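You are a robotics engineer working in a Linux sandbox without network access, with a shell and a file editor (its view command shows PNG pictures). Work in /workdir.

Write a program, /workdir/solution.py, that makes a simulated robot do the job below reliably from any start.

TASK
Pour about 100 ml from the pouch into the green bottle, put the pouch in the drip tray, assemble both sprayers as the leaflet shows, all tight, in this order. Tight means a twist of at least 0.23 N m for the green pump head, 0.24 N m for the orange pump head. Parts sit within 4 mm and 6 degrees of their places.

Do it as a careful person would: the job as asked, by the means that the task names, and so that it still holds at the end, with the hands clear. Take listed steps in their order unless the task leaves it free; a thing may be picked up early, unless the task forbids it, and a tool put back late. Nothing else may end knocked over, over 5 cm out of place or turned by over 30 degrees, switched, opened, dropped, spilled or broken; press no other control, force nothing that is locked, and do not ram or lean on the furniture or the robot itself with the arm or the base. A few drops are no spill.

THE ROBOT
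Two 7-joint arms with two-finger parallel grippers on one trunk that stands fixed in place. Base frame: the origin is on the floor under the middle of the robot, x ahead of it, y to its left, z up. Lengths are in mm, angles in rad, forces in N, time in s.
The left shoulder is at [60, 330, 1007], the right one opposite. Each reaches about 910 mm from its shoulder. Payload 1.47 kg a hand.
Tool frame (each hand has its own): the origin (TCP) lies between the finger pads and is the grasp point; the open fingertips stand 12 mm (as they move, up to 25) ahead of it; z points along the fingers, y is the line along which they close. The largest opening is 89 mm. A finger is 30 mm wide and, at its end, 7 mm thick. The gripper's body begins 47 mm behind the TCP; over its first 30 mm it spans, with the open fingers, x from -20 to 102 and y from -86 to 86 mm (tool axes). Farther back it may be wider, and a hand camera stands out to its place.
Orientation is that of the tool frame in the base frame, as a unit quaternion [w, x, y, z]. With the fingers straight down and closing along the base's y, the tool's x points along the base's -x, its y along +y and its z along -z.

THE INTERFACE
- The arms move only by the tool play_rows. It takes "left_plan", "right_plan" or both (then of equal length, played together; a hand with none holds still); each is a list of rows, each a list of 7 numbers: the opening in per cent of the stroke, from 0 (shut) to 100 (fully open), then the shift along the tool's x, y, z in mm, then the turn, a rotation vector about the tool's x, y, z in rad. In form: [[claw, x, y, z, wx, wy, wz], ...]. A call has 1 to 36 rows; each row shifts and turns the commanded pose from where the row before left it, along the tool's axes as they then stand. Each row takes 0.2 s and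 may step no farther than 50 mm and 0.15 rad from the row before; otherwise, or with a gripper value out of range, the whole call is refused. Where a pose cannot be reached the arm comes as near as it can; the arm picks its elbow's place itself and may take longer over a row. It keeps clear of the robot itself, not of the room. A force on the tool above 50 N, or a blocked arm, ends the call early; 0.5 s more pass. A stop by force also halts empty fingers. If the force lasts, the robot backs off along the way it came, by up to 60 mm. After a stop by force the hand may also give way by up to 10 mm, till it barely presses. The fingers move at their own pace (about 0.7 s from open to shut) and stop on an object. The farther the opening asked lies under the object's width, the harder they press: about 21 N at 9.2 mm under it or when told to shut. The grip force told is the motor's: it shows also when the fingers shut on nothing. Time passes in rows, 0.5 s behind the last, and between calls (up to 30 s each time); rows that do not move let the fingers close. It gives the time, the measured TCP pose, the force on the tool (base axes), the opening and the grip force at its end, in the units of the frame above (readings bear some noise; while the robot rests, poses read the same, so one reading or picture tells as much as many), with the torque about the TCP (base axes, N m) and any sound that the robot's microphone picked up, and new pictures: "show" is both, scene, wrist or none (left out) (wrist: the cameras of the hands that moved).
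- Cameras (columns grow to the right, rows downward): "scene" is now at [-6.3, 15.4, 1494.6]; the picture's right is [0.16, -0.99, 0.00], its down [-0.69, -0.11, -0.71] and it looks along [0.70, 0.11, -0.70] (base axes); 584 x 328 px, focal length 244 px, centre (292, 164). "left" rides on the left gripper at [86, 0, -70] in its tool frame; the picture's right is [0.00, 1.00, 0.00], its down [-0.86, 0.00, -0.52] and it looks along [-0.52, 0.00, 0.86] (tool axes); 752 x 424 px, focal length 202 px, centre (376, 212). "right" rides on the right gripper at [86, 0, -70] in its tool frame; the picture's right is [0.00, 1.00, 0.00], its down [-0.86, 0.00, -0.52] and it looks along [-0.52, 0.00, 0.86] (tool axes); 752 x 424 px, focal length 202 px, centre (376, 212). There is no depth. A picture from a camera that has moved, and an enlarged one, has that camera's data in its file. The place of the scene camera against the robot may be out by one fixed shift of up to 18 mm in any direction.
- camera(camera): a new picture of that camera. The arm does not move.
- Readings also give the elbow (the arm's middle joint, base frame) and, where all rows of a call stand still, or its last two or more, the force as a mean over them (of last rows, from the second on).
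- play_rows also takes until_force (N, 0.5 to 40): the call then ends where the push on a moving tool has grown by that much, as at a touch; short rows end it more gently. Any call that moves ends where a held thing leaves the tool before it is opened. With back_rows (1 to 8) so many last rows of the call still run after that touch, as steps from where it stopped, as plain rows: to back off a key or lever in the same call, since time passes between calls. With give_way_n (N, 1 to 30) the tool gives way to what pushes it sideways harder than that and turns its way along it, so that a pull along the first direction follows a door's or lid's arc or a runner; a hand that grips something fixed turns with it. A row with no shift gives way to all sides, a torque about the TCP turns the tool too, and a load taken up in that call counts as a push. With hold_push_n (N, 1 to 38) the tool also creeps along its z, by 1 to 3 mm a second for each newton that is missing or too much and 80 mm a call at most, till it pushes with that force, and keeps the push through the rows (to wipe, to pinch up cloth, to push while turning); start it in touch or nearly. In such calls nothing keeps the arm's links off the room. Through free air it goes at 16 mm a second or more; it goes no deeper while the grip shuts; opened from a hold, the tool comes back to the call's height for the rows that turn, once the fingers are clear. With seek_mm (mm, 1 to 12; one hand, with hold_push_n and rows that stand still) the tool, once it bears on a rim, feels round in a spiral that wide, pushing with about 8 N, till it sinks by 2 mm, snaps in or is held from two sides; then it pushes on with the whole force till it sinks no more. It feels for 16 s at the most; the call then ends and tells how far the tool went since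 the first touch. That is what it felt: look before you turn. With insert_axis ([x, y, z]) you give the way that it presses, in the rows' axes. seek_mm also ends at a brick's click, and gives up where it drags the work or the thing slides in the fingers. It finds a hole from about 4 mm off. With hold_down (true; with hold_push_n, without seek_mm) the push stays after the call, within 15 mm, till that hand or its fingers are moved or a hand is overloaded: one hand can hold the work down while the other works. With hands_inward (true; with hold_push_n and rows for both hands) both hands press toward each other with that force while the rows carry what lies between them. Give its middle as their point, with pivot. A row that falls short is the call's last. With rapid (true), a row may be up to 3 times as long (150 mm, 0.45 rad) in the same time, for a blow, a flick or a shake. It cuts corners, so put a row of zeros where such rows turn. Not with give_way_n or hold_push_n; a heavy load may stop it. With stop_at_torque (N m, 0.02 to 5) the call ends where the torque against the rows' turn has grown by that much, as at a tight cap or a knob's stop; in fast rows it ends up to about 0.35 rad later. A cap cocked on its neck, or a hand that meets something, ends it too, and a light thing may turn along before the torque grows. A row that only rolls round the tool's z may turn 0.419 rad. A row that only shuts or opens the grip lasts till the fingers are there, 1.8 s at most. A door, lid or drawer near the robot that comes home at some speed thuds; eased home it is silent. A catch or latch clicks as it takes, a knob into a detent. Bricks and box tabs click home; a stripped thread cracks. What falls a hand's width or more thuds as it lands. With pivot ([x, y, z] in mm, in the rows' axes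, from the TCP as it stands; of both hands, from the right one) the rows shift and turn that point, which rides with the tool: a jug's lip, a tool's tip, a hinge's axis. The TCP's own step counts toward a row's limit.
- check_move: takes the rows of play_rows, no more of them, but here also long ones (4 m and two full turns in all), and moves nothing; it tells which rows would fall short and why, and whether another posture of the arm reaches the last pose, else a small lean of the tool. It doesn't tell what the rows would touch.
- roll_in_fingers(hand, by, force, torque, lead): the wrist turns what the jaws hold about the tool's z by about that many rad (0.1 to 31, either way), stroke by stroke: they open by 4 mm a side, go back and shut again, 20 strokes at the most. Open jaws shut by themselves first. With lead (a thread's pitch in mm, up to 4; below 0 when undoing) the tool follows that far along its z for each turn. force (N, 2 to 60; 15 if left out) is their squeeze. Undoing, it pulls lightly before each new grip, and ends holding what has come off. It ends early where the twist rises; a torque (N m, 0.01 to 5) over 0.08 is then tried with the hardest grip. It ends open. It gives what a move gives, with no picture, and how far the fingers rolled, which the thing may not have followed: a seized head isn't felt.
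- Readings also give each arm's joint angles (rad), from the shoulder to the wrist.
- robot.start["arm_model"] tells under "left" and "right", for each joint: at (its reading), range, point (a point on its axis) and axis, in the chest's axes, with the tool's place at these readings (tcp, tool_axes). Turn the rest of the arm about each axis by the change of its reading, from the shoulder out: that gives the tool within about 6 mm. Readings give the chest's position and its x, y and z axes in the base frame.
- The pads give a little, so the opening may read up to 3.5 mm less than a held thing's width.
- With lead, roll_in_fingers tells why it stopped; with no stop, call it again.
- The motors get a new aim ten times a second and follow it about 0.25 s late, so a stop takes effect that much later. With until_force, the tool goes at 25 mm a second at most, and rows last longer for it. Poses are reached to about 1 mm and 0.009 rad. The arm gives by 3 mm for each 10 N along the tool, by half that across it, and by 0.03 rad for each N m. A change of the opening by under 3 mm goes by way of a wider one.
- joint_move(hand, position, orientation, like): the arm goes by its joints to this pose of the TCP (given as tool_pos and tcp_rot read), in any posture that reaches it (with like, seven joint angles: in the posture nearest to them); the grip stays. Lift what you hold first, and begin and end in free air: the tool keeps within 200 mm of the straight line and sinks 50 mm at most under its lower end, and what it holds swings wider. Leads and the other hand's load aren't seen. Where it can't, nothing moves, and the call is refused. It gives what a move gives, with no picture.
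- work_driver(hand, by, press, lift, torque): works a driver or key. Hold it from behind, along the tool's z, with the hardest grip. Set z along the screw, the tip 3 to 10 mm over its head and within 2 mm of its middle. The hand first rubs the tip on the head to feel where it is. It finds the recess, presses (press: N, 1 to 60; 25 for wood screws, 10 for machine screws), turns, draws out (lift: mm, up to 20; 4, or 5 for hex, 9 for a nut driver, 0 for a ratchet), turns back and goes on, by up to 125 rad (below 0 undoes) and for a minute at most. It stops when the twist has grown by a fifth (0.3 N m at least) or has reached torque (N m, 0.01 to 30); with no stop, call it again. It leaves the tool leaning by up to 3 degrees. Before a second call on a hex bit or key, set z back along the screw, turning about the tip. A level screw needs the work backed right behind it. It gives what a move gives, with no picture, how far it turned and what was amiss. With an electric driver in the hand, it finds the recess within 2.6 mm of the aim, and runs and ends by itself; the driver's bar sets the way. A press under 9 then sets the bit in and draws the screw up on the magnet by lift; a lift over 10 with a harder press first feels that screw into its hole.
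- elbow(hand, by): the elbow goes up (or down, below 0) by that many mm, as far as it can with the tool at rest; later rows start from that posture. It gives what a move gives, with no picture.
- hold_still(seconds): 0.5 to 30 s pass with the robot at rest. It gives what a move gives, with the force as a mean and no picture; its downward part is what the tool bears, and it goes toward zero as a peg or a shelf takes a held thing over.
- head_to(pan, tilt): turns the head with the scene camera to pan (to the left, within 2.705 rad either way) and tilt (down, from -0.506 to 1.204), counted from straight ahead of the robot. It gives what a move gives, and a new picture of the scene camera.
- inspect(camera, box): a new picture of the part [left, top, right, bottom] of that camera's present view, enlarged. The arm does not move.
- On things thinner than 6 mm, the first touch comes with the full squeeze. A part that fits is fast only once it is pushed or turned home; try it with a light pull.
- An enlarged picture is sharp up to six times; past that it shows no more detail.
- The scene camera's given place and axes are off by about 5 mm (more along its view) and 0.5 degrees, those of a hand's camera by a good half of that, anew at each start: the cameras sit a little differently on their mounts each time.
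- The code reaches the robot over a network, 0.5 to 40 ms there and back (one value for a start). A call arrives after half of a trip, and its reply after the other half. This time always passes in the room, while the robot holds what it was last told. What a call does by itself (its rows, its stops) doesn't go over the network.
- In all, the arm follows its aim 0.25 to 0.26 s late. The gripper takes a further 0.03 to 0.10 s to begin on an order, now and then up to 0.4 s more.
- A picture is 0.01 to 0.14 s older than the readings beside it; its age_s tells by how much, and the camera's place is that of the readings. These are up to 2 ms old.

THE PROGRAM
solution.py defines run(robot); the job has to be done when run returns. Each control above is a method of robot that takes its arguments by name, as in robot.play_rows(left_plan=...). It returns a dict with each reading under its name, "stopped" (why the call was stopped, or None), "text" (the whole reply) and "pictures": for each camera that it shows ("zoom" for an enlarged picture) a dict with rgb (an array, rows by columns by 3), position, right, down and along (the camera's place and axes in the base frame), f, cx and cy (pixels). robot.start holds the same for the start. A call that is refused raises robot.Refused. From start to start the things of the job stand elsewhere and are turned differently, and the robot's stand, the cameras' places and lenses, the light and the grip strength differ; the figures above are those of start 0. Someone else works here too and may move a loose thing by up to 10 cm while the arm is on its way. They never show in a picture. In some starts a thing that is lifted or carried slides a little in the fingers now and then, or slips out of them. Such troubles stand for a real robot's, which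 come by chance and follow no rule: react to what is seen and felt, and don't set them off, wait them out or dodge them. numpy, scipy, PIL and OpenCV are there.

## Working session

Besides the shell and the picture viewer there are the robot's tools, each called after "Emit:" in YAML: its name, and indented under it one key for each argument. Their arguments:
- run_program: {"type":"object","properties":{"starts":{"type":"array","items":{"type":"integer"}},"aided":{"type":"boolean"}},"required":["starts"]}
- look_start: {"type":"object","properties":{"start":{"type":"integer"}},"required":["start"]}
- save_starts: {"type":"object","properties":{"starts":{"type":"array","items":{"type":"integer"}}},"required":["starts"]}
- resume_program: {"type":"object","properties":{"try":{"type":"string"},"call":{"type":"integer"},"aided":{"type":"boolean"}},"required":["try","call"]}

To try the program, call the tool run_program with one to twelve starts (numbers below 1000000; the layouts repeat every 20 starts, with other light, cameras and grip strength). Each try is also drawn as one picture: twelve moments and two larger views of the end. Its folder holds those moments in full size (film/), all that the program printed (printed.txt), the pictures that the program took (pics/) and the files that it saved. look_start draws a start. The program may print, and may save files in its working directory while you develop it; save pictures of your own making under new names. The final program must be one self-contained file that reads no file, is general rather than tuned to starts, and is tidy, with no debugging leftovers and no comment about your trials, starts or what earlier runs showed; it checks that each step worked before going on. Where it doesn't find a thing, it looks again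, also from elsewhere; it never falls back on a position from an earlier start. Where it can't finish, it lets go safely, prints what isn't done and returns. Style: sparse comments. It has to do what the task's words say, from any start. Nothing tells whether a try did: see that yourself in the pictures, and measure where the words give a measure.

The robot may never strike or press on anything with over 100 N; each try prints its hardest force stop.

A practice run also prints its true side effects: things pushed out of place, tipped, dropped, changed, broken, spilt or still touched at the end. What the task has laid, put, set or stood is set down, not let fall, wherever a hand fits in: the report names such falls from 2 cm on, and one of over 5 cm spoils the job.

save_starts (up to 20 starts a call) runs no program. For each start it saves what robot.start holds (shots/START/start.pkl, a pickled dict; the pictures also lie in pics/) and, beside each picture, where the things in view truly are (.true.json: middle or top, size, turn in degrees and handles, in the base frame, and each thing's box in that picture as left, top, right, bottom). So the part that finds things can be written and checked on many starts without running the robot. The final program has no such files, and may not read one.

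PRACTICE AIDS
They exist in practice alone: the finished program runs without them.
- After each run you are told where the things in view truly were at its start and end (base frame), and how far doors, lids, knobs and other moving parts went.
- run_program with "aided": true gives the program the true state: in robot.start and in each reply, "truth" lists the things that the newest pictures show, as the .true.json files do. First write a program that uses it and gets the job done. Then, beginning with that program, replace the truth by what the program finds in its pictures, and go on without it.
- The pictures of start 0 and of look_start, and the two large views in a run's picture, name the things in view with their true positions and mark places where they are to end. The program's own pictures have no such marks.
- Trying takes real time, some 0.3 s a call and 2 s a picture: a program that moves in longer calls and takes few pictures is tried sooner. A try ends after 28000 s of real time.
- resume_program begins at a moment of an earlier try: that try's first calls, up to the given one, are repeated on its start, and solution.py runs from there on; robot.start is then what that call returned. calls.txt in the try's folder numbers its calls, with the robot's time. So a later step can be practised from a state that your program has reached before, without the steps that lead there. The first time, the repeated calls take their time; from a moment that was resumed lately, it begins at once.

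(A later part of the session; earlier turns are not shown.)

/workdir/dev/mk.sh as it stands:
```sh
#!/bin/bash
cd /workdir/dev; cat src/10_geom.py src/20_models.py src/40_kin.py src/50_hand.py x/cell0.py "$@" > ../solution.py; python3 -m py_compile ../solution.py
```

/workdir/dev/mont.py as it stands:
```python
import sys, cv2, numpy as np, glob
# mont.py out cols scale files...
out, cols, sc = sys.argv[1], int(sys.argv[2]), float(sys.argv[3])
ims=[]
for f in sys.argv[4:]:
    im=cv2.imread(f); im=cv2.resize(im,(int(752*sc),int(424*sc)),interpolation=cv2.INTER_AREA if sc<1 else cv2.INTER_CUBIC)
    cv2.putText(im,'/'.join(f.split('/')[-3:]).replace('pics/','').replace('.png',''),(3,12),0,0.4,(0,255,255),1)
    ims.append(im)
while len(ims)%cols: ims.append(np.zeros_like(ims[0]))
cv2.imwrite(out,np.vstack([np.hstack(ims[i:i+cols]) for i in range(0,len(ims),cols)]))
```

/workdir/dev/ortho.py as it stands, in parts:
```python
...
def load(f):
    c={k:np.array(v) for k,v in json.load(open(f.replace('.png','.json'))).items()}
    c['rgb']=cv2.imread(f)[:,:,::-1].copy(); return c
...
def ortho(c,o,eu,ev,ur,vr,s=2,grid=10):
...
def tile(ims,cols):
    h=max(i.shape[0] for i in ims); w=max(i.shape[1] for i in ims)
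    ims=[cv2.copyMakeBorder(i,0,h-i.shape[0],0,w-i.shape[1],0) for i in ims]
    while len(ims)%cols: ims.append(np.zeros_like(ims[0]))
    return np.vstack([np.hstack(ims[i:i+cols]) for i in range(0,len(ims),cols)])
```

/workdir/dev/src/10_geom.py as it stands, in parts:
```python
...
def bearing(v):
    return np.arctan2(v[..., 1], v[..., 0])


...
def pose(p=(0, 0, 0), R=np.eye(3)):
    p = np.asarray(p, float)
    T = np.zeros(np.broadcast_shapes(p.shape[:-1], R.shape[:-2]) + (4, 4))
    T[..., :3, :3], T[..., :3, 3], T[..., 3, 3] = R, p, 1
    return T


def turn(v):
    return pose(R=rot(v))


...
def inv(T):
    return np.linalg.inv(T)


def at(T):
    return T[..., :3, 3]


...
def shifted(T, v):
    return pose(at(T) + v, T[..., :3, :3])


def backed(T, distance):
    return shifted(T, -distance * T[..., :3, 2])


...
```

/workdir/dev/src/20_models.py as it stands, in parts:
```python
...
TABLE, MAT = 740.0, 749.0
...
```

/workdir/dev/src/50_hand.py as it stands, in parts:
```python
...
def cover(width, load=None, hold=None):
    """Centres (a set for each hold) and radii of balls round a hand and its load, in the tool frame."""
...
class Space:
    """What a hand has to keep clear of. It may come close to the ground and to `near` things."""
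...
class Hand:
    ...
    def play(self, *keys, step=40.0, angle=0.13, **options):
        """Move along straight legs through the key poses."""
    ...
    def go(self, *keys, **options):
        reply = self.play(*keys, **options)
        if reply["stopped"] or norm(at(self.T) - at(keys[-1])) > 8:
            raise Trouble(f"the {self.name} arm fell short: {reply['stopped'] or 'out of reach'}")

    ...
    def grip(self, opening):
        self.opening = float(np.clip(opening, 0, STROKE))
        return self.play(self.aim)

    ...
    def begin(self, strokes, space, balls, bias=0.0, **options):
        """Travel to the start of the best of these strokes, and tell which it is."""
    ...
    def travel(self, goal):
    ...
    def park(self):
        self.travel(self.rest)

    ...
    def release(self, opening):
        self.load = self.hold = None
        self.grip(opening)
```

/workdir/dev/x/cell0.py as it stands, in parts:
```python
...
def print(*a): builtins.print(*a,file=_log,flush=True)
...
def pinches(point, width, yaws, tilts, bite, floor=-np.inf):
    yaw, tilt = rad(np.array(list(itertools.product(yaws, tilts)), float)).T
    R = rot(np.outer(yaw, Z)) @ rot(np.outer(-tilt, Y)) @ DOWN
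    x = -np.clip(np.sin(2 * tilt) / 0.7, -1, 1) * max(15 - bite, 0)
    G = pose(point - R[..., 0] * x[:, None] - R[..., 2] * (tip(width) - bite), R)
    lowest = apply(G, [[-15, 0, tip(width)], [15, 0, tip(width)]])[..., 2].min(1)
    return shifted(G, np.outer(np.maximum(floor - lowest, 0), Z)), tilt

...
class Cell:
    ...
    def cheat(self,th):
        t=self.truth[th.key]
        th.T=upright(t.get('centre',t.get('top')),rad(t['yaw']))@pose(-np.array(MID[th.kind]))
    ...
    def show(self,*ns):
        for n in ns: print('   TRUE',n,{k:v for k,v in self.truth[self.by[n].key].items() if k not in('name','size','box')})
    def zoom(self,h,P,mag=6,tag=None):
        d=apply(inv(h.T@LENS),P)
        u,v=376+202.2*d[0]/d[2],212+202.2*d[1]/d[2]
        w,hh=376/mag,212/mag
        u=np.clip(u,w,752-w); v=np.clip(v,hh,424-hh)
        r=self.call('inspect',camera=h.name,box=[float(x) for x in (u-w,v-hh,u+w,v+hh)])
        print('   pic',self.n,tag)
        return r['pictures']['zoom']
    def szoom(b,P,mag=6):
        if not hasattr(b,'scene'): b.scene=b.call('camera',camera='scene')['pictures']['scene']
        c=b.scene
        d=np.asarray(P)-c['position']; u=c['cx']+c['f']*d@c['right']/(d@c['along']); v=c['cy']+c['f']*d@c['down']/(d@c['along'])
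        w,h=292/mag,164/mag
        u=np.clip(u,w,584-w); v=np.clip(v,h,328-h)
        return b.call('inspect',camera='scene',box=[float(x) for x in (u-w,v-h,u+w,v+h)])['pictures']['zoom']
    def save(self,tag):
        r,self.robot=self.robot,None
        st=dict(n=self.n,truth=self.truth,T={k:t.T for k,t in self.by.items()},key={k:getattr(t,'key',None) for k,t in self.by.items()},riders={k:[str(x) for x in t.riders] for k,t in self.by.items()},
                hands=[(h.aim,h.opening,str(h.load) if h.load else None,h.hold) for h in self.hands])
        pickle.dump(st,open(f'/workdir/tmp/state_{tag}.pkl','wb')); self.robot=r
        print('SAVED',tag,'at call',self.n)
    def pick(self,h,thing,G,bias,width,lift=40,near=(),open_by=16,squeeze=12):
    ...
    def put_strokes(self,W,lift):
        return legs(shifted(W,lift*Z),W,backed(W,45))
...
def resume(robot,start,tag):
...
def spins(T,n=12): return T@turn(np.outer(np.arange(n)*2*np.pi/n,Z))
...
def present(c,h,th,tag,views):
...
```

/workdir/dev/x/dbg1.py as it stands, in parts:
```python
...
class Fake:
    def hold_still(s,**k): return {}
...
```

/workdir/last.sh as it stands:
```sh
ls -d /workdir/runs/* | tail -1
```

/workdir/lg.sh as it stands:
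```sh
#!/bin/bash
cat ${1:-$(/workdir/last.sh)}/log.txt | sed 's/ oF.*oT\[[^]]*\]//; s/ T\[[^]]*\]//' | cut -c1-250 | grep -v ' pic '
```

Emit:
resume_program:
  try: "024_start1"
  call: 111
  aided: true

```text
start 1: the program ran to its end; ended at 199 s after 44 calls; force stops 0; side effects: spray orange bottle is still touched; spray orange pump is still touched; picture: runs/026_start1/film.png
truly, at the start (base frame, mm): pouch middle [698.0, 378.0, 874.0], turned 85.0 degrees; green bottle middle [775.0, 120.0, 824.0], turned -78.0 degrees; spray drip top [800.0, 300.0, 753.0], turned -90.0 degrees; bottle holder middle [653.0, 31.0, 768.0], turned -89.0 degrees; dip tube middle [710.0, -244.0, 848.0], turned -90.0 degrees; orange bottle middle [607.0, -307.0, 824.0], turned 68.0 degrees; dip tube middle [710.0, -296.0, 848.0], turned -90.0 degrees; green pump head middle [571.0, 539.0, 757.0], turned -166.0 degrees; green trigger lever middle [507.0, 71.0, 747.0], turned -95.0 degrees; green nozzle middle [694.0, 270.0, 757.0], turned 97.0 degrees; green sprayer hood middle [581.0, 254.0, 761.0], turned -105.0 degrees; orange pump head middle [641.0, -392.0, 775.0], turned 97.0 degrees; orange trigger lever middle [498.0, 221.0, 747.0], turned 93.0 degrees; orange nozzle middle [577.0, -57.0, 757.0], turned -18.0 degrees; orange sprayer hood middle [499.0, -306.0, 752.0], turned -87.0 degrees
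truly, at the end (base frame, mm): pouch middle [698.0, 378.0, 874.0], turned 85.0 degrees; green bottle middle [775.0, 120.0, 824.0], turned -78.0 degrees; bottle holder middle [654.0, 31.0, 768.0], turned -89.0 degrees; dip tube middle [656.0, -45.0, 844.0], turned -154.0 degrees; orange bottle middle [656.0, -45.0, 832.0], turned 15.0 degrees; dip tube middle [710.0, -296.0, 848.0], turned -90.0 degrees; green pump head middle [571.0, 539.0, 757.0], turned -166.0 degrees; green trigger lever middle [507.0, 71.0, 747.0], turned -95.0 degrees; green sprayer hood middle [581.0, 254.0, 761.0], turned -105.0 degrees; orange pump head middle [656.0, -44.0, 918.0], turned 33.0 degrees; orange trigger lever middle [498.0, 221.0, 747.0], turned 93.0 degrees; orange nozzle middle [577.0, -57.0, 757.0], turned -18.0 degrees; orange sprayer hood middle [499.0, -306.0, 752.0], turned -87.0 degrees; sprayer board middle [690.0, 30.0, 744.0], turned -90.0 degrees; tube stand middle [710.0, -270.0, 830.0], turned -90.0 degrees; sprayer leaflet middle [990.0, 17.0, 873.0], turned -89.0 degrees
```

```bash
cd /workdir; ./lg.sh | cut -c1-200 | tail -60; tail -5 $(./last.sh)/printed.txt
```

```text
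#113 t=154.9 play_ r p[658.9 -44.6 950.8] F[-0.05 -0.02  0.11] w30.0 
#114 t=155.9 play_ r p[658.9 -45.2 999.4] F[-0.7  0.   0.2] w30.0 
#116 t=159.8 joint r p[ 433.4 -534.  1159.2] F[-0.9 -0.8 -0.7] w30.0 
#117 t=160.7 play_ l p[598.   54.  882.6] F[-0.07  0.08 -0.01] w79.7 
#118 t=163.1 play_ l p[546.9 -12.4 881.8] F[ 0.8 -1.   1. ] w79.7 
#119 t=164.9 joint l p[531.2 -48.8 849.7] F[-0.8 -0.2 -0.3] w79.7 
#120 t=166.2 joint l p[601.4 -62.  883.3] F[0.  0.6 0.4] w79.7 
tilt -57.00000000000001
#121 t=167.5 play_ l p[649.3 -46.2 850.9] F[ 0.2 -1.   0.2] w79.7 
#122 t=169.1 play_ l p[649.5 -45.9 850.9] F[-0.13  0.04  0.15] w52.1 
#123 t=171.0 joint r p[655.1 -42.1 990.8] F[0.4 0.1 0.4] w30.0 
#124 t=171.9 play_ r p[654.4 -43.2 951.4] F[0.4 0.5 0.9] w30.0 
#125 t=173.0 play_ r p[654.9 -43.7 951.3] F[ 0.97 -0.95  0.32] w16.1 
#126 t=174.6 hold_ r p[654.9 -43.6 951.3] F[ 1.57 -1.55  0.  ] w16.1 
== gripped z 951.3 yaw 44.04973170652298 head 44.0 [892.0, 944.0] bottle 19.0 Tz -0.17 0.14 F [ 1.57 -1.55  0.  ]
SAVED both at call 128
#129 t=175.7 play_ r p[654.8 -43.5 951.3] F[ 1.5 -0.9  0.4] w16.1 stopped in row 3 (right hand): the torque grew by the amount asked; the commanded pose is now the measured one
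[-0.1   0.29 -0.1 ]
#130 t=177.2 hold_ r p[654.9 -43.7 951.3] F[-0.07 -0.55  0.39] w16.1 
== 0.2 z 951.3 yaw 43.1773880938416 head 43.0 [892.0, 944.0] bottle 18.0 Tz -0.03 0.09 F [-0.07 -0.55  0.39]
#132 t=178.6 play_ r p[654.9 -44.  951.3] F[0.6 0.3 0. ] w16.1 stopped in row 3 (right hand): the torque grew by the amount asked; the commanded pose is now the measured one
[-0.19 -0.16 -0.16]
#133 t=180.1 hold_ r p[654.9 -44.  951.3] F[ 0.04 -0.32  0.31] w16.1 
== 0.15 z 951.3 yaw 42.45382173751347 head 42.0 [892.0, 944.0] bottle 18.0 Tz -0.18 0.14 F [ 0.04 -0.32  0.31]
#135 t=181.3 play_ r p[654.9 -44.2 951.3] F[0.2 0.  1.3] w16.1 stopped in row 4 (right hand): the torque grew by the amount asked; the commanded pose is now the measured one
[0.09 0.32 0.07]
#136 t=182.8 hold_ r p[654.9 -44.2 951.3] F[ 0.13 -0.12  0.35] w16.1 
== 0.15 z 951.3 yaw 41.83649536619263 head 42.0 [892.0, 944.0] bottle 18.0 Tz -0.05 0.08 F [ 0.13 -0.12  0.35]
#138 t=183.9 play_ r p[655.1 -44.2 951.4] F[ 0.5  0.1 -0.1] w16.1 
[-0.1  -0.3   0.17]
#139 t=185.4 hold_ r p[655.1 -44.3 951.4] F[ 0.07 -0.06  0.42] w16.1 
== 0 z 951.4 yaw 40.49528904832617 head 41.0 [892.0, 944.0] bottle 17.0 Tz 0.17 -0.17 F [ 0.07 -0.06  0.42]
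#141 t=186.6 play_ r p[655.1 -44.2 951.5] F[ 0.  -1.  -0.5] w16.1 
[ 0.01 -0.31  0.31]
#142 t=188.1 hold_ r p[655.1 -44.3 951.4] F[0.22 0.09 0.22] w16.1 
== 1 z 951.4 yaw 38.89922669764745 head 39.0 [892.0, 944.0] bottle 17.0 Tz 0.28 -0.23 F [0.22 0.09 0.22]
#144 t=189.4 play_ r p[655.2 -44.3 951.4] F[ 0.6  1.2 -0.1] w16.1 
[-0.18 -0.19  0.29]
#145 t=191.0 hold_ r p[655.2 -44.3 951.5] F[0.61 0.2  0.22] w16.1 
== 2 z 951.5 yaw 37.19603419148969 head 38.0 [892.0, 944.0] bottle 17.0 Tz 0.48 -0.5 F [0.61 0.2  0.22]
#147 t=192.1 play_ r p[655.4 -44.2 951.5] F[ 0.8 -0.1 -0.1] w16.1 
[ 0.06 -0.29  0.51]
#148 t=193.6 hold_ r p[655.4 -44.3 951.5] F[0.72 0.27 0.37] w16.1 
== 3 z 951.5 yaw 35.8909916448981 head 36.0 [892.0, 944.0] bottle 16.0 Tz 0.11 -0.09 F [0.72 0.27 0.37]
#150 t=195.0 play_ r p[655.7 -44.1 951.3] F[0.1 0.4 1. ] w16.1 
[0.07 0.19 0.66]
#151 t=196.5 hold_ r p[655.7 -44.2 951.3] F[0.69 0.01 0.54] w16.8 
== 4 z 951.3 yaw 34.18832513451254 head 35.0 [892.0, 944.0] bottle 16.0 Tz 0.39 -0.37 F [0.69 0.01 0.54]
#153 t=197.8 play_ r p[655.2 -44.4 951.2] F[ 1.  -0.2  0.7] w16.8 
[-0.08  0.02  0.66]
#154 t=199.3 hold_ r p[655.4 -44.4 951.2] F[0.38 0.02 0.81] w16.8 
== 5 z 951.2 yaw 32.630810799990805 head 33.0 [892.0, 944.0] bottle 15.0 Tz 0.61 -0.62 F [0.38 0.02 0.81]
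```

```bash
cd /workdir/dev; cat > x/p8.py <<'E'
def run(robot):
    c=resume(robot,1,'both'); L,R=c.hands; by=c.by
    bot,tube,head,hold=by['orange bottle'],by['green tube'],by['orange head'],by['holder']
    def st(tag,n=10):
        tz=[]
        for _ in range(n):
            r=robot.hold_still(seconds=.5); tz.append([r['right_torque'][2],r['left_torque'][2],r['right_torque'][1]])
        tz=np.array(tz)
        c.szoom(at(bot.T)+150*Z,6); print('==',tag,'yaw %.1f'%np.degrees(bearing(R.T[:3,0])),'head',c.truth[head.key]['yaw'],'bottle',c.truth[bot.key]['yaw'],'mean',tz.mean(0),'sd',tz.std(0),R.width,r['right_gripper_force'],r['left_gripper_force'])
    st('full')
    L.grip(47); st('L 47')
    R.grip(11); st('R 11')
    L.grip(60); st('L open')
    R.grip(0); st('R full, L open')
    L.grip(49); st('L 49')
    L.grip(0); st('full')
    for k in range(14):
        R.play(R.aim@turn((.04 if k<8 else .1)*Z),angle=.02); st(k,6)
    R.grip(30); st('open',3)
E
./mk.sh x/p8.py
```

```text
(no output)
```

Emit:
resume_program:
  try: "026_start1"
  call: 128
  aided: true

```text
start 1: the program ran to its end; ended at 361 s after 202 calls; force stops 0; side effects: spray orange bottle is still touched; picture: runs/027_start1/film.png
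truly, at the start (base frame, mm): pouch middle [698.0, 378.0, 874.0], turned 85.0 degrees; green bottle middle [775.0, 120.0, 824.0], turned -78.0 degrees; spray drip top [800.0, 300.0, 753.0], turned -90.0 degrees; bottle holder middle [653.0, 31.0, 768.0], turned -89.0 degrees; dip tube middle [710.0, -244.0, 848.0], turned -90.0 degrees; orange bottle middle [607.0, -307.0, 824.0], turned 68.0 degrees; dip tube middle [710.0, -296.0, 848.0], turned -90.0 degrees; green pump head middle [571.0, 539.0, 757.0], turned -166.0 degrees; green trigger lever middle [507.0, 71.0, 747.0], turned -95.0 degrees; green nozzle middle [694.0, 270.0, 757.0], turned 97.0 degrees; green sprayer hood middle [581.0, 254.0, 761.0], turned -105.0 degrees; orange pump head middle [641.0, -392.0, 775.0], turned 97.0 degrees; orange trigger lever middle [498.0, 221.0, 747.0], turned 93.0 degrees; orange nozzle middle [577.0, -57.0, 757.0], turned -18.0 degrees; orange sprayer hood middle [499.0, -306.0, 752.0], turned -87.0 degrees
truly, at the end (base frame, mm): pouch middle [698.0, 378.0, 874.0], turned 85.0 degrees; green bottle middle [775.0, 120.0, 824.0], turned -78.0 degrees; spray drip top [800.0, 300.0, 753.0], turned -90.0 degrees; bottle holder middle [654.0, 31.0, 768.0], turned -89.0 degrees; dip tube middle [654.0, -45.0, 845.0], turned 172.0 degrees; orange bottle middle [654.0, -44.0, 833.0], turned -16.0 degrees; dip tube middle [710.0, -296.0, 848.0], turned -90.0 degrees; green pump head middle [571.0, 539.0, 757.0], turned -166.0 degrees; green trigger lever middle [507.0, 71.0, 747.0], turned -95.0 degrees; green nozzle middle [694.0, 270.0, 757.0], turned 97.0 degrees; green sprayer hood middle [581.0, 254.0, 761.0], turned -105.0 degrees; orange pump head middle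 [655.0, -44.0, 918.0], turned -6.0 degrees; orange trigger lever middle [498.0, 221.0, 747.0], turned 93.0 degrees; orange nozzle middle [577.0, -57.0, 757.0], turned -18.0 degrees; orange sprayer hood middle [499.0, -306.0, 752.0], turned -87.0 degrees; sprayer board middle [690.0, 30.0, 744.0], turned -90.0 degrees
```

```bash
cd /workdir; ./lg.sh | grep -E '==|heard|stopp' | cut -c1-200 | tail -60; tail -5 $(./last.sh)/printed.txt
```

```text
== full yaw 44.0 head 44.0 bottle 19.0 mean [ 0.03 -0.06  0.08] sd [0.03 0.03 0.2 ] 16.1 28.2 27.8
== L 47 yaw 44.2 head 44.0 bottle 19.0 mean [ 0.02 -0.02  0.  ] sd [0.09 0.1  0.16] 16.1 28.0 14.4
== R 11 yaw 44.2 head 44.0 bottle 19.0 mean [-0.02  0.02  0.  ] sd [0.1  0.09 0.13] 16.1 14.6 14.2
== L open yaw 44.2 head 44.0 bottle 19.0 mean [-0.   -0.    0.01] sd [0.01 0.02 0.03] 16.1 15.0 0.0
== R full, L open yaw 44.2 head 44.0 bottle 19.0 mean [ 0.01 -0.   -0.  ] sd [0.02 0.01 0.02] 16.1 28.2 0.1
== L 49 yaw 44.2 head 44.0 bottle 19.0 mean [-0.02  0.01 -0.02] sd [0.04 0.02 0.04] 16.1 28.5 6.4
== full yaw 44.2 head 44.0 bottle 19.0 mean [ 0.03 -0.02  0.06] sd [0.08 0.09 0.27] 16.1 28.0 26.4
== 0 yaw 41.9 head 42.0 bottle 19.0 mean [ 0.12 -0.13 -0.13] sd [0.08 0.08 0.31] 16.1 27.4 25.9
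== 1 yaw 40.0 head 40.0 bottle 18.0 mean [ 0.09 -0.09  0.13] sd [0.15 0.14 0.29] 16.1 27.5 25.9
== 2 yaw 37.9 head 38.0 bottle 17.0 mean [ 0.13 -0.13  0.14] sd [0.2  0.2  0.24] 16.1 28.2 26.5
== 3 yaw 35.6 head 35.0 bottle 16.0 mean [ 0.18 -0.15  0.13] sd [0.15 0.13 0.3 ] 16.1 28.1 26.5
== 4 yaw 33.7 head 33.0 bottle 15.0 mean [ 0.41 -0.39 -0.07] sd [0.13 0.13 0.26] 16.1 28.3 26.1
== 5 yaw 31.4 head 31.0 bottle 14.0 mean [ 0.42 -0.41  0.13] sd [0.19 0.21 0.2 ] 16.1 28.4 26.2
== 6 yaw 29.2 head 29.0 bottle 13.0 mean [ 0.44 -0.44  0.09] sd [0.17 0.18 0.25] 16.2 27.7 25.4
== 7 yaw 26.5 head 26.0 bottle 10.0 mean [ 0.23 -0.22  0.1 ] sd [0.22 0.23 0.17] 16.2 27.6 24.9
== 8 yaw 21.0 head 21.0 bottle 5.0 mean [ 0.27 -0.25  0.06] sd [0.13 0.14 0.16] 16.2 27.6 23.3
== 9 yaw 15.6 head 15.0 bottle 2.0 mean [ 0.57 -0.57 -0.02] sd [0.11 0.1  0.21] 16.4 27.8 22.6
== 10 yaw 10.2 head 10.0 bottle -2.0 mean [ 0.64 -0.64  0.02] sd [0.15 0.16 0.23] 16.4 27.5 24.5
== 11 yaw 4.5 head 5.0 bottle -6.0 mean [ 0.68 -0.66 -0.15] sd [0.1  0.11 0.21] 16.4 27.9 26.4
== 12 yaw -1.6 head -1.0 bottle -11.0 mean [ 0.65 -0.62 -0.02] sd [0.1  0.1  0.16] 16.4 27.4 26.2
== 13 yaw -7.3 head -7.0 bottle -16.0 mean [ 0.55 -0.53 -0.12] sd [0.08 0.08 0.1 ] 16.4 28.4 25.1
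== open yaw -8.9 head -6.0 bottle -16.0 mean [ 0.01  0.01 -0.01] sd [0.03 0.01 0.04] 30.1 0.1 25.6
```

```bash
cd /workdir/dev; cat > x/p9.py <<'E'
def run(robot):
    c=resume(robot,1,'both'); L,R=c.hands; by=c.by
    bot,tube,head,hold=by['orange bottle'],by['green tube'],by['orange head'],by['holder']
    trig,noz,hood=by['orange trigger'],by['orange nozzle'],by['orange hood']
    R.play(R.aim@turn(.26*Z),angle=.02)
    L.grip(80); L.go(backed(L.aim,60)); L.park()
    R.grip(30); R.go(backed(R.aim,40)); c.zoom(R,at(head.T)); c.cheat(head); c.cheat(bot); R.park()
    V=[((1,0,0),(0,0,1)),((.7,.7,0),(0,0,1)),((0.25,1,0),(0,0,1)),((1,0,0),(0,-1,0)),((1,0,0),(0,1,0))]
    for h,th,P,w,bite,yaws in ((R,hood,[0,0,14],23,2,(0,180)),(R,noz,[0,0,10],18,5,(0,90,180,270)),(L,trig,[-21,0,6],19,3,(0,))):
        G,t=pinches(np.array(P,float),w,yaws,(0,),bite)
        c.pick(h,th,G,t,w,lift=50); A=h.aim; q=h.q
        print('hold',th,h.hold[:3].tolist())
        present(c,h,th,th.kind,V); h.other.park()
        if th is not trig:
            h.travel(q); h.go(A,shifted(A,-49*Z)); h.release(w+16); h.go(A); c.zoom(h,at(th.T)); c.cheat(th); h.park()
    c.save('trig')
E
./mk.sh x/p9.py
```

```text
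(no output)
```

Emit:
resume_program:
  try: "026_start1"
  call: 128
  aided: true

```text
start 1: the program crashed; ended at 312 s after 95 calls; force stops 0; side effects: none; picture: runs/028_start1/film.png
truly, at the start (base frame, mm): pouch middle [698.0, 378.0, 874.0], turned 85.0 degrees; green bottle middle [775.0, 120.0, 824.0], turned -78.0 degrees; spray drip top [800.0, 300.0, 753.0], turned -90.0 degrees; bottle holder middle [653.0, 31.0, 768.0], turned -89.0 degrees; dip tube middle [710.0, -244.0, 848.0], turned -90.0 degrees; orange bottle middle [607.0, -307.0, 824.0], turned 68.0 degrees; dip tube middle [710.0, -296.0, 848.0], turned -90.0 degrees; green pump head middle [571.0, 539.0, 757.0], turned -166.0 degrees; green trigger lever middle [507.0, 71.0, 747.0], turned -95.0 degrees; green nozzle middle [694.0, 270.0, 757.0], turned 97.0 degrees; green sprayer hood middle [581.0, 254.0, 761.0], turned -105.0 degrees; orange pump head middle [641.0, -392.0, 775.0], turned 97.0 degrees; orange trigger lever middle [498.0, 221.0, 747.0], turned 93.0 degrees; orange nozzle middle [577.0, -57.0, 757.0], turned -18.0 degrees; orange sprayer hood middle [499.0, -306.0, 752.0], turned -87.0 degrees
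truly, at the end (base frame, mm): pouch middle [698.0, 378.0, 874.0], turned 85.0 degrees; green bottle middle [775.0, 120.0, 824.0], turned -78.0 degrees; spray drip top [800.0, 300.0, 753.0], turned -90.0 degrees; bottle holder middle [654.0, 31.0, 768.0], turned -89.0 degrees; dip tube middle [656.0, -44.0, 844.0], turned -156.0 degrees; orange bottle middle [656.0, -44.0, 832.0], turned 13.0 degrees; dip tube middle [710.0, -296.0, 848.0], turned -90.0 degrees; green pump head middle [571.0, 539.0, 757.0], turned -166.0 degrees; green trigger lever middle [507.0, 71.0, 747.0], turned -95.0 degrees; green nozzle middle [694.0, 270.0, 757.0], turned 97.0 degrees; green sprayer hood middle [581.0, 254.0, 761.0], turned -105.0 degrees; orange pump head middle [657.0, -43.0, 918.0], turned 29.0 degrees; orange trigger lever middle [498.0, 221.0, 747.0], turned 93.0 degrees; orange nozzle middle [577.0, -57.0, 757.0], turned -35.0 degrees; orange sprayer hood middle [499.0, -306.0, 752.0], turned -87.0 degrees
Traceback (most recent call last):
  File "solution.py", line 816, in run
    c.pick(h,th,G,t,w,lift=50); A=h.aim; q=h.q
    ~~~~~~^^^^^^^^^^^^^^^^^^^^
  File "solution.py", line 758, in pick
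    i=h.begin(S,Space(h,near=[thing,*near]),h.balls(),bias)
  File "solution.py", line 594, in begin
    raise Trouble(f"the {self.name} arm has no room or reach")
<run_path>.Trouble: the left arm has no room or reach
```

```bash
cd /workdir; ./lg.sh | grep -E '==|heard|stopp|skip|SAVED' | cut -c1-200 | tail -60; ./lg.sh | grep -oE ' w[0-9.]+' | uniq | tr '\n' ' '; ls $(./last.sh)/pics/*zoom.png | wc -l
```

```text
 w16.5  w79.4  w30.1  w38.7  w23.0  w79.4  w23.0  w79.4  w23.0  w39.4  w34.4  w18.1  w79.4  w18.1  w17.5  w17.2  w79.4  w17.2  w33.9  w35.9 24
```

```bash
cd /workdir; d=$(./last.sh); python3 dev/mont.py tmp/a.png 4 0.55 $(ls $d/pics/*zoom.png | tail -22 | sed '11d;22d'); ./lg.sh | grep -B1 -A1 -E 'w17\.[25]' | cut -c1-200 | head -12
```

```text
#191 t=269.8 play_ r p[ 428.5   -0.5 1129.3] F[-0.4  0.  -0.8] w18.1 
#194 t=271.9 joint r p[ 429.1   -0.8 1260.5] F[-0.6  0.5 -0.7] w17.5 
#195 t=275.0 play_ r p[ 434.5  -16.3 1129.2] F[-0.2 -0.3  0.5] w17.2 
#198 t=278.1 joint r p[ 511.  -200.7  956. ] F[0.4 0.2 0.1] w17.2 
#199 t=281.8 play_ r p[ 445.8  -20.7 1128.4] F[ 0.6 -0.5  0.4] w17.2 
#202 t=283.7 joint r p[ 300.8  -40.2 1027.8] F[-0.4  0.   0. ] w17.2 
#203 t=286.0 joint r p[ 339.3 -178.1  944.8] F[ 0.8 -0.2  0.9] w17.2 
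#204 t=288.2 joint r p[ 428.9    0.4 1129. ] F[-0.1  0.6 -0.1] w17.2 
#207 t=289.8 joint r p[ 429.5   -0.4 1179.5] F[ 0.  -0.5 -0.3] w17.2 
#208 t=293.2 joint r p[ 428.7   -0.6 1130.5] F[ 0.3 -0.2 -0.2] w17.2 
#211 t=295.5 joint l p[ 466.6  232.3 1008.6] F[-0.4 -0.4 -0.1] w79.4 
#212 t=297.6 joint l p[ 433.5  534.4 1159.8] F[0.  0.4 0.7] w79.4 
```

View /workdir/tmp/a.png

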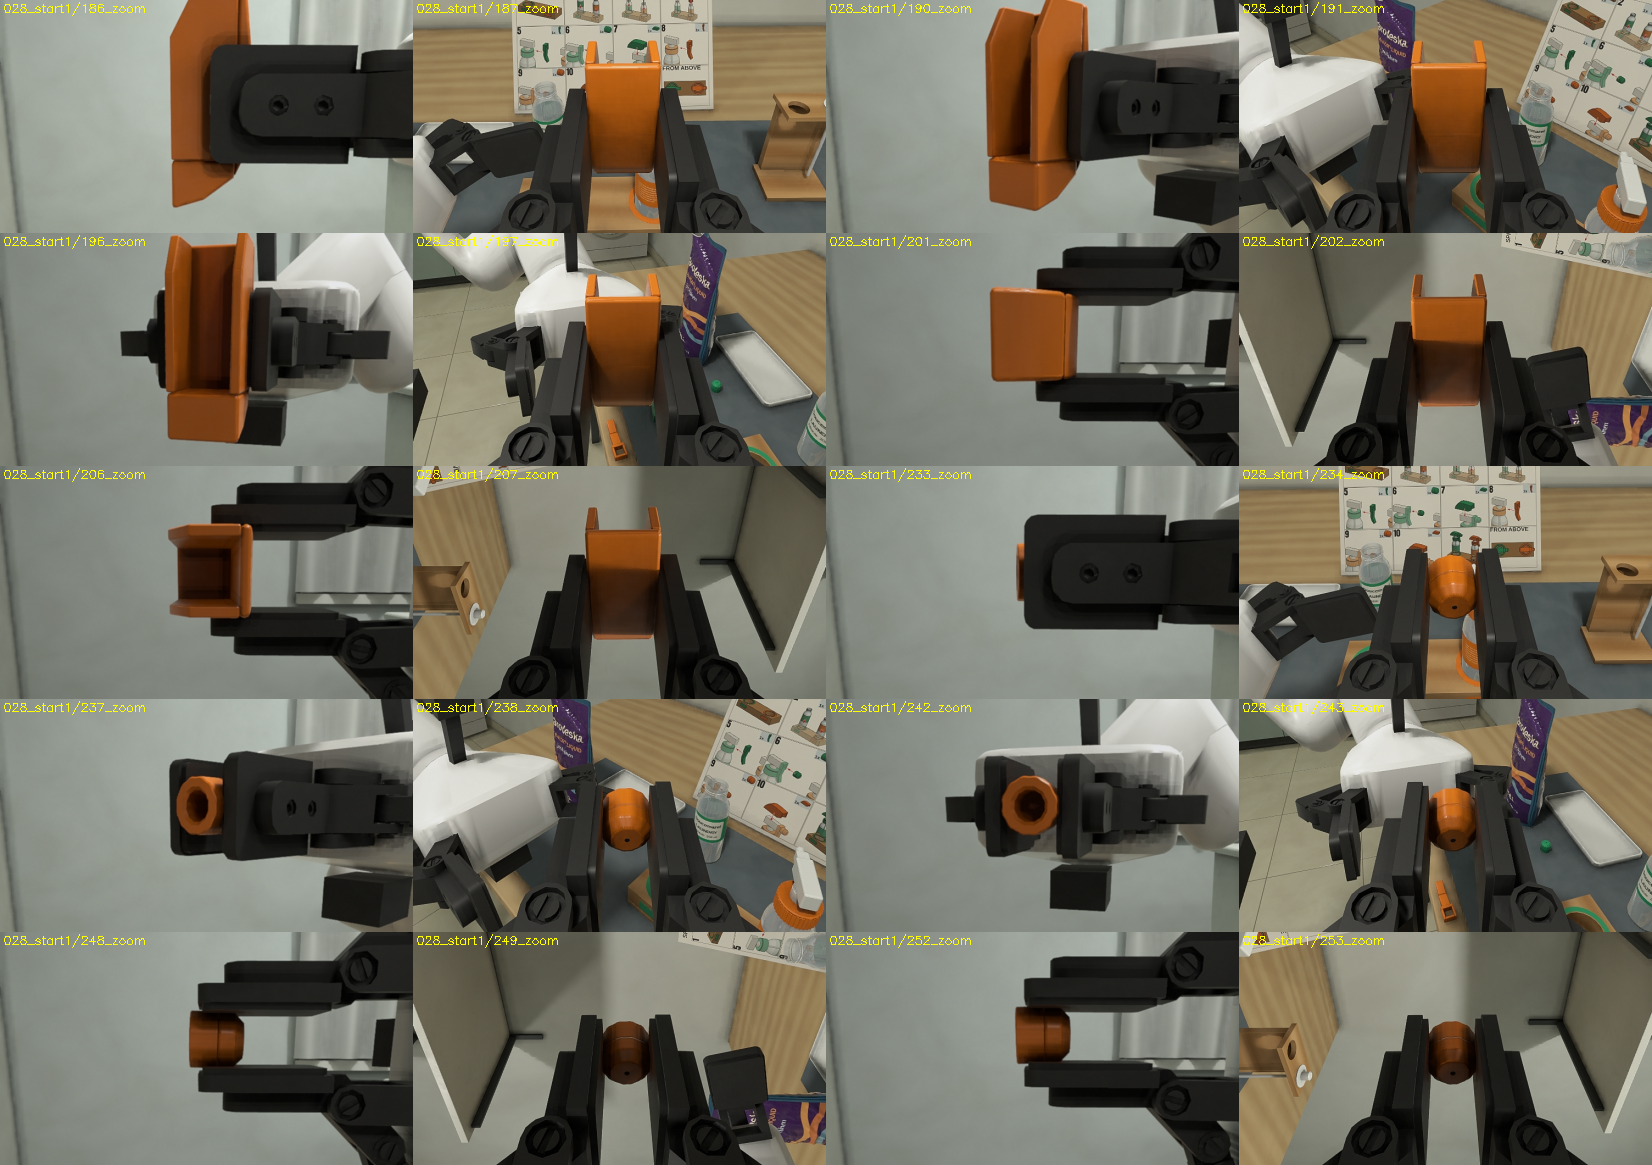

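```bash
cd /workdir/dev; cat > meas.py <<'E'
import sys; from ortho import *
ims=[]
for spec in sys.argv[1:]:
    tag,k,plane,off=spec.split(':')
    pic,own,T,oT,hold=pickle.load(open(f'/workdir/tmp/views_{tag}.pkl','rb'))[int(k)]
    W=T@hold; x,y,z=W[:3,:3].T; o=W[:3,3]; off=float(off)
    if plane=='xz': ims.append(ortho(pic,o+off*y,x,z,(-40,40),(-10,30),10,5))
    if plane=='xy': ims.append(ortho(pic,o+off*z,x,y,(-40,40),(-20,20),10,5))
    if plane=='yz': ims.append(ortho(pic,o+off*x,y,z,(-40,40),(-10,30),10,5))
    print(spec,np.round(np.linalg.inv(W)@[*pic['position'],1]))
cv2.imwrite('/workdir/tmp/a.png',tile(ims,2))
E
python3 meas.py hood:0:xz:-11.5 hood:2:xy:0 hood:1:xy:0 hood:4:yz:-28 nozzle:2:xy:0 nozzle:3:yz:0 nozzle:3:xz:0
```

```text
hood:0:xz:-11.5 [ -1. 150.  11.   1.]
hood:2:xy:0 [   1.   36. -134.    1.]
hood:1:xy:0 [  2. 105. -94.   1.]
hood:4:yz:-28 [150.  -2.  13.   1.]
nozzle:2:xy:0 [  -2.  -37. -137.    1.]
nozzle:3:yz:0 [151.  -2.   9.   1.]
nozzle:3:xz:0 [151.  -2.   9.   1.]
```

View /workdir/tmp/a.png

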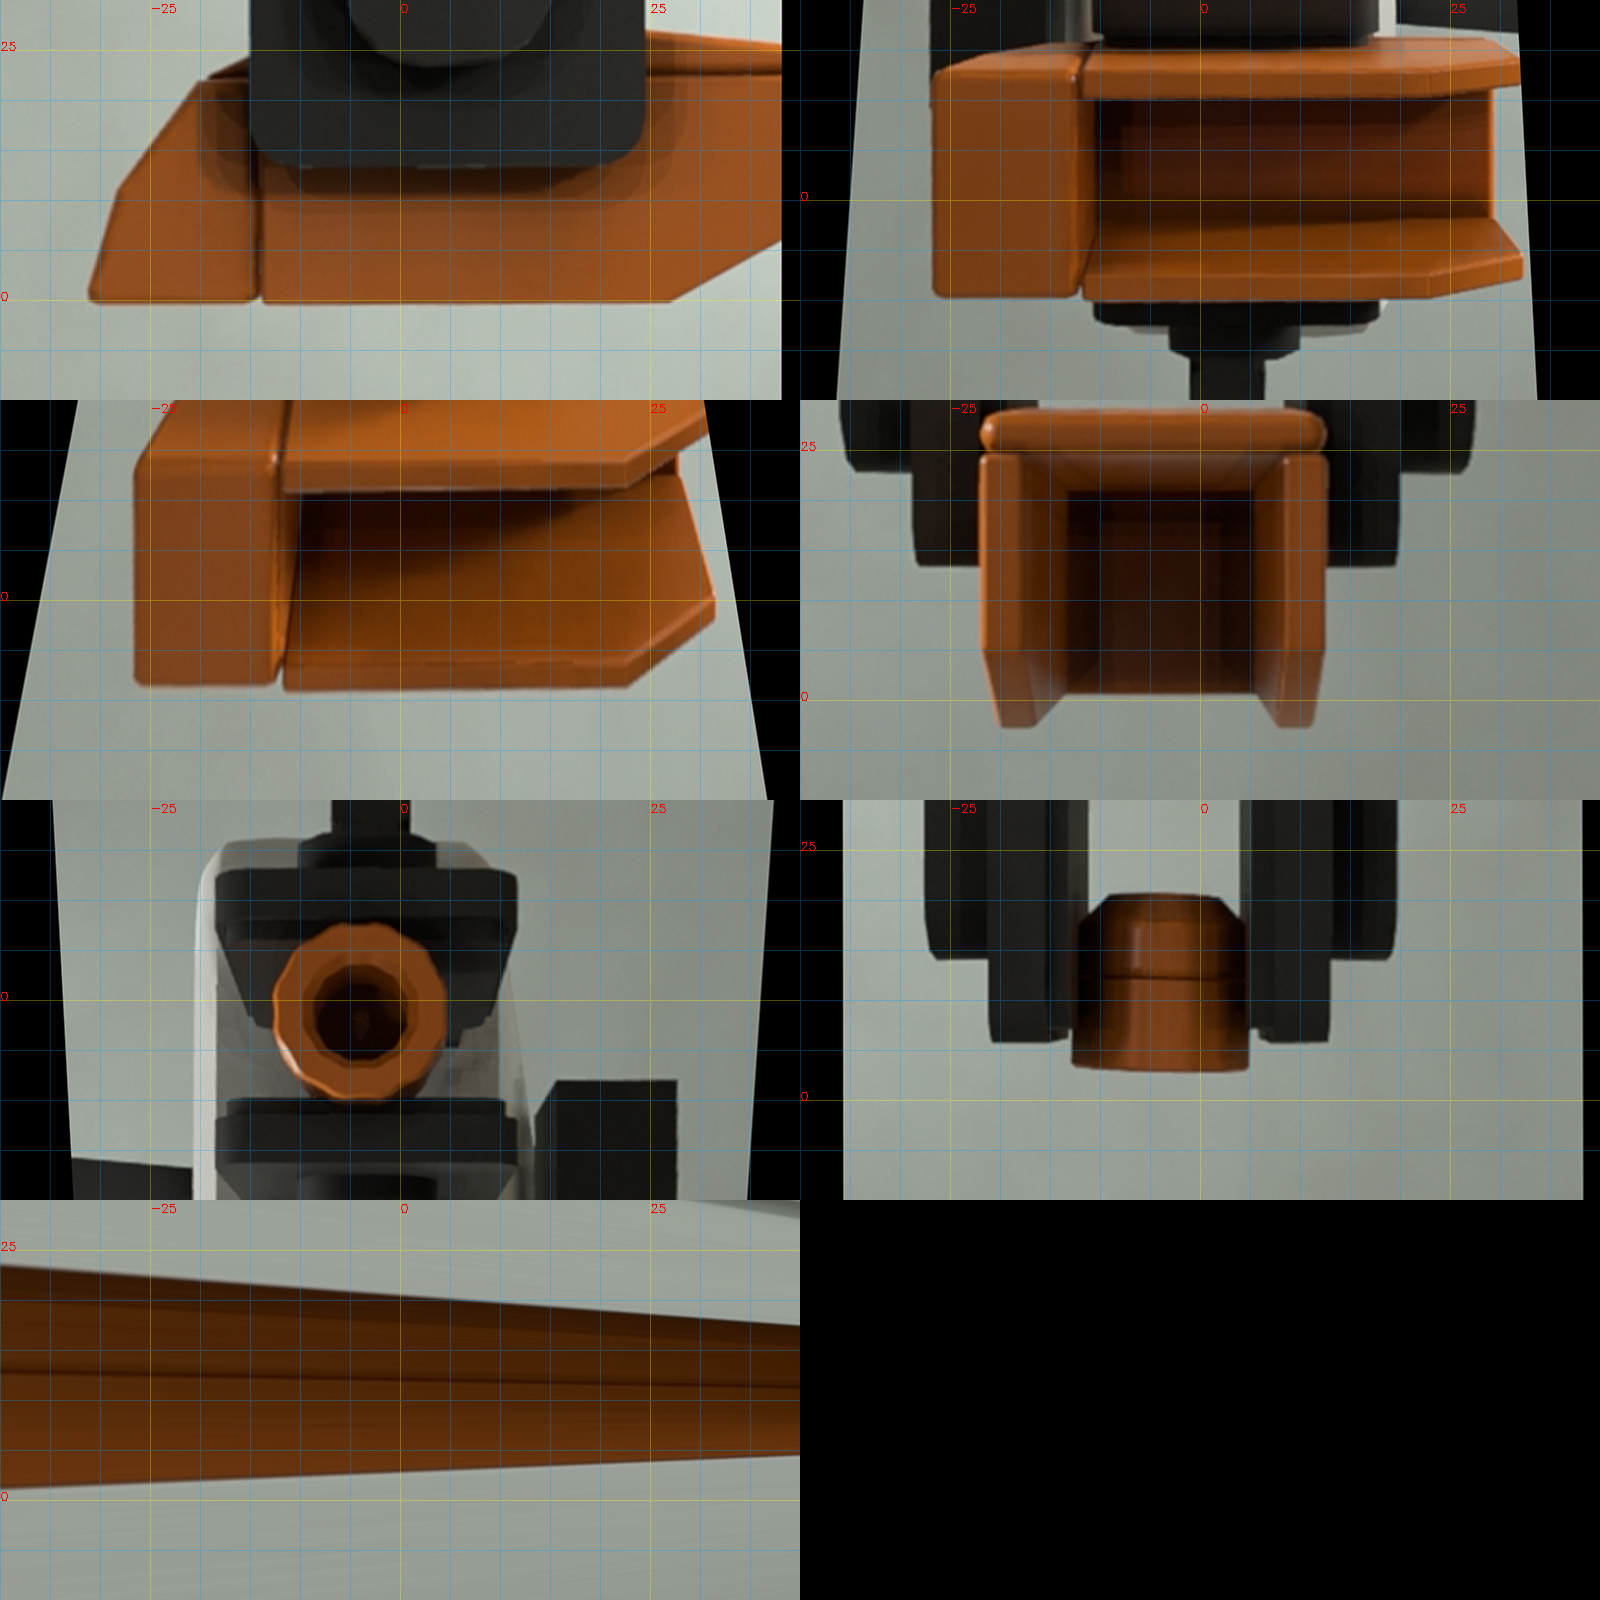

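```bash
cd /workdir/dev; cat > x/p9.py <<'E'
def run(robot):
    c=resume(robot,1,'both'); L,R=c.hands; by=c.by
    bot,tube,head,hold=by['orange bottle'],by['green tube'],by['orange head'],by['holder']
    trig,noz,hood=by['orange trigger'],by['orange nozzle'],by['orange hood']
    R.play(R.aim@turn(.26*Z),angle=.02)
    L.grip(80); L.go(backed(L.aim,60)); L.park()
    R.grip(30); R.go(backed(R.aim,40)); c.zoom(R,at(head.T)); c.cheat(head); c.cheat(bot); R.park()
    G,t=pinches(np.array([0,0,6.]),63,(90,270),(0,),3)
    c.pick(L,trig,G,t,63,lift=50); c.zoom(L,at(trig.T),2)
    W=spins(pose([590,150,MAT+.5]))@inv(L.hold)
    S=c.put_strokes(W,45); i=L.begin(S,Space(L),cover(L.width+16))
    L.go(W[i],step=15); L.release(79); L.go(S[i,2]); c.zoom(L,at(trig.T),3); c.cheat(trig); c.show('orange trigger')
    V=[((1,0,0),(0,0,1)),((.7,.7,0),(0,0,1)),((0.25,1,0),(0,0,1)),((1,0,0),(0,-1,0)),((1,0,0),(0,1,0))]
    G,t=pinches(np.array([-30,0,6.]),19,(180,),(0,),3)
    c.pick(L,trig,G,t,19,lift=50)
    present(c,L,trig,'trigger',V); R.park()
    c.save('trig')
E
./mk.sh x/p9.py
```

```text
(no output)
```

Emit:
resume_program:
  try: "026_start1"
  call: 128
  aided: true

```text
start 1: the program crashed; ended at 202 s after 24 calls; force stops 0; side effects: none; picture: runs/029_start1/film.png
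truly, at the start (base frame, mm): pouch middle [698.0, 378.0, 874.0], turned 85.0 degrees; green bottle middle [775.0, 120.0, 824.0], turned -78.0 degrees; spray drip top [800.0, 300.0, 753.0], turned -90.0 degrees; bottle holder middle [653.0, 31.0, 768.0], turned -89.0 degrees; dip tube middle [710.0, -244.0, 848.0], turned -90.0 degrees; orange bottle middle [607.0, -307.0, 824.0], turned 68.0 degrees; dip tube middle [710.0, -296.0, 848.0], turned -90.0 degrees; green pump head middle [571.0, 539.0, 757.0], turned -166.0 degrees; green trigger lever middle [507.0, 71.0, 747.0], turned -95.0 degrees; green nozzle middle [694.0, 270.0, 757.0], turned 97.0 degrees; green sprayer hood middle [581.0, 254.0, 761.0], turned -105.0 degrees; orange pump head middle [641.0, -392.0, 775.0], turned 97.0 degrees; orange trigger lever middle [498.0, 221.0, 747.0], turned 93.0 degrees; orange nozzle middle [577.0, -57.0, 757.0], turned -18.0 degrees; orange sprayer hood middle [499.0, -306.0, 752.0], turned -87.0 degrees
truly, at the end (base frame, mm): pouch middle [698.0, 378.0, 874.0], turned 85.0 degrees; green bottle middle [775.0, 120.0, 824.0], turned -78.0 degrees; spray drip top [800.0, 300.0, 753.0], turned -90.0 degrees; bottle holder middle [654.0, 31.0, 768.0], turned -89.0 degrees; dip tube middle [655.0, -45.0, 844.0], turned -156.0 degrees; orange bottle middle [655.0, -44.0, 832.0], turned 12.0 degrees; dip tube middle [710.0, -296.0, 848.0], turned -90.0 degrees; green trigger lever middle [507.0, 71.0, 747.0], turned -95.0 degrees; green nozzle middle [694.0, 270.0, 757.0], turned 97.0 degrees; green sprayer hood middle [581.0, 254.0, 761.0], turned -105.0 degrees; orange pump head middle [656.0, -44.0, 918.0], turned 29.0 degrees; orange trigger lever middle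 [590.0, 151.0, 756.0], turned 60.0 degrees; orange nozzle middle [577.0, -57.0, 757.0], turned -18.0 degrees; orange sprayer hood middle [499.0, -306.0, 752.0], turned -87.0 degrees; sprayer board middle [690.0, 30.0, 744.0], turned -90.0 degrees; drip tray middle [800.0, 300.0, 755.0], turned -90.0 degrees
Traceback (most recent call last):
  File "solution.py", line 820, in run
    c.pick(L,trig,G,t,19,lift=50)
    ~~~~~~^^^^^^^^^^^^^^^^^^^^^^^
  File "solution.py", line 758, in pick
    i=h.begin(S,Space(h,near=[thing,*near]),h.balls(),bias)
  File "solution.py", line 594, in begin
    raise Trouble(f"the {self.name} arm has no room or reach")
<run_path>.Trouble: the left arm has no room or reach
```

```bash
cd /workdir; ./lg.sh | grep -E '==|heard|stopp|skip|SAVED|TRUE' | cut -c1-200 | tail -60; ./lg.sh | grep -oE ' w[0-9.]+' | uniq | tr '\n' ' '; cd dev; python3 meas.py trigger:0:xz:0 trigger:2:xy:0 trigger:1:xy:0 trigger:3:yz:-31.5 trigger:4:yz:30; cd ..;  python3 dev/mont.py tmp/b.png 4 0.55 $(ls $(./last.sh)/pics/*zoom.png | tail -12)
```

```text
   TRUE orange trigger {'centre': [590.0, 151.0, 756.0], 'yaw': 60.0, 'tilt': 0, 'foot_top_z': [749.0, 763.0]}
 w16.4  w79.7  w30.1  w79.7  w62.0  w62.2  w62.0  w79.6  w35.0 Traceback (most recent call last):
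  File "/workdir/dev/meas.py", line 5, in <module>
    pic,own,T,oT,hold=pickle.load(open(f'/workdir/tmp/views_{tag}.pkl','rb'))[int(k)]
                                  ~~~~^^^^^^^^^^^^^^^^^^^^^^^^^^^^^^^^^^^^^^
FileNotFoundError: [Errno 2] No such file or directory: '/workdir/tmp/views_trigger.pkl'
```

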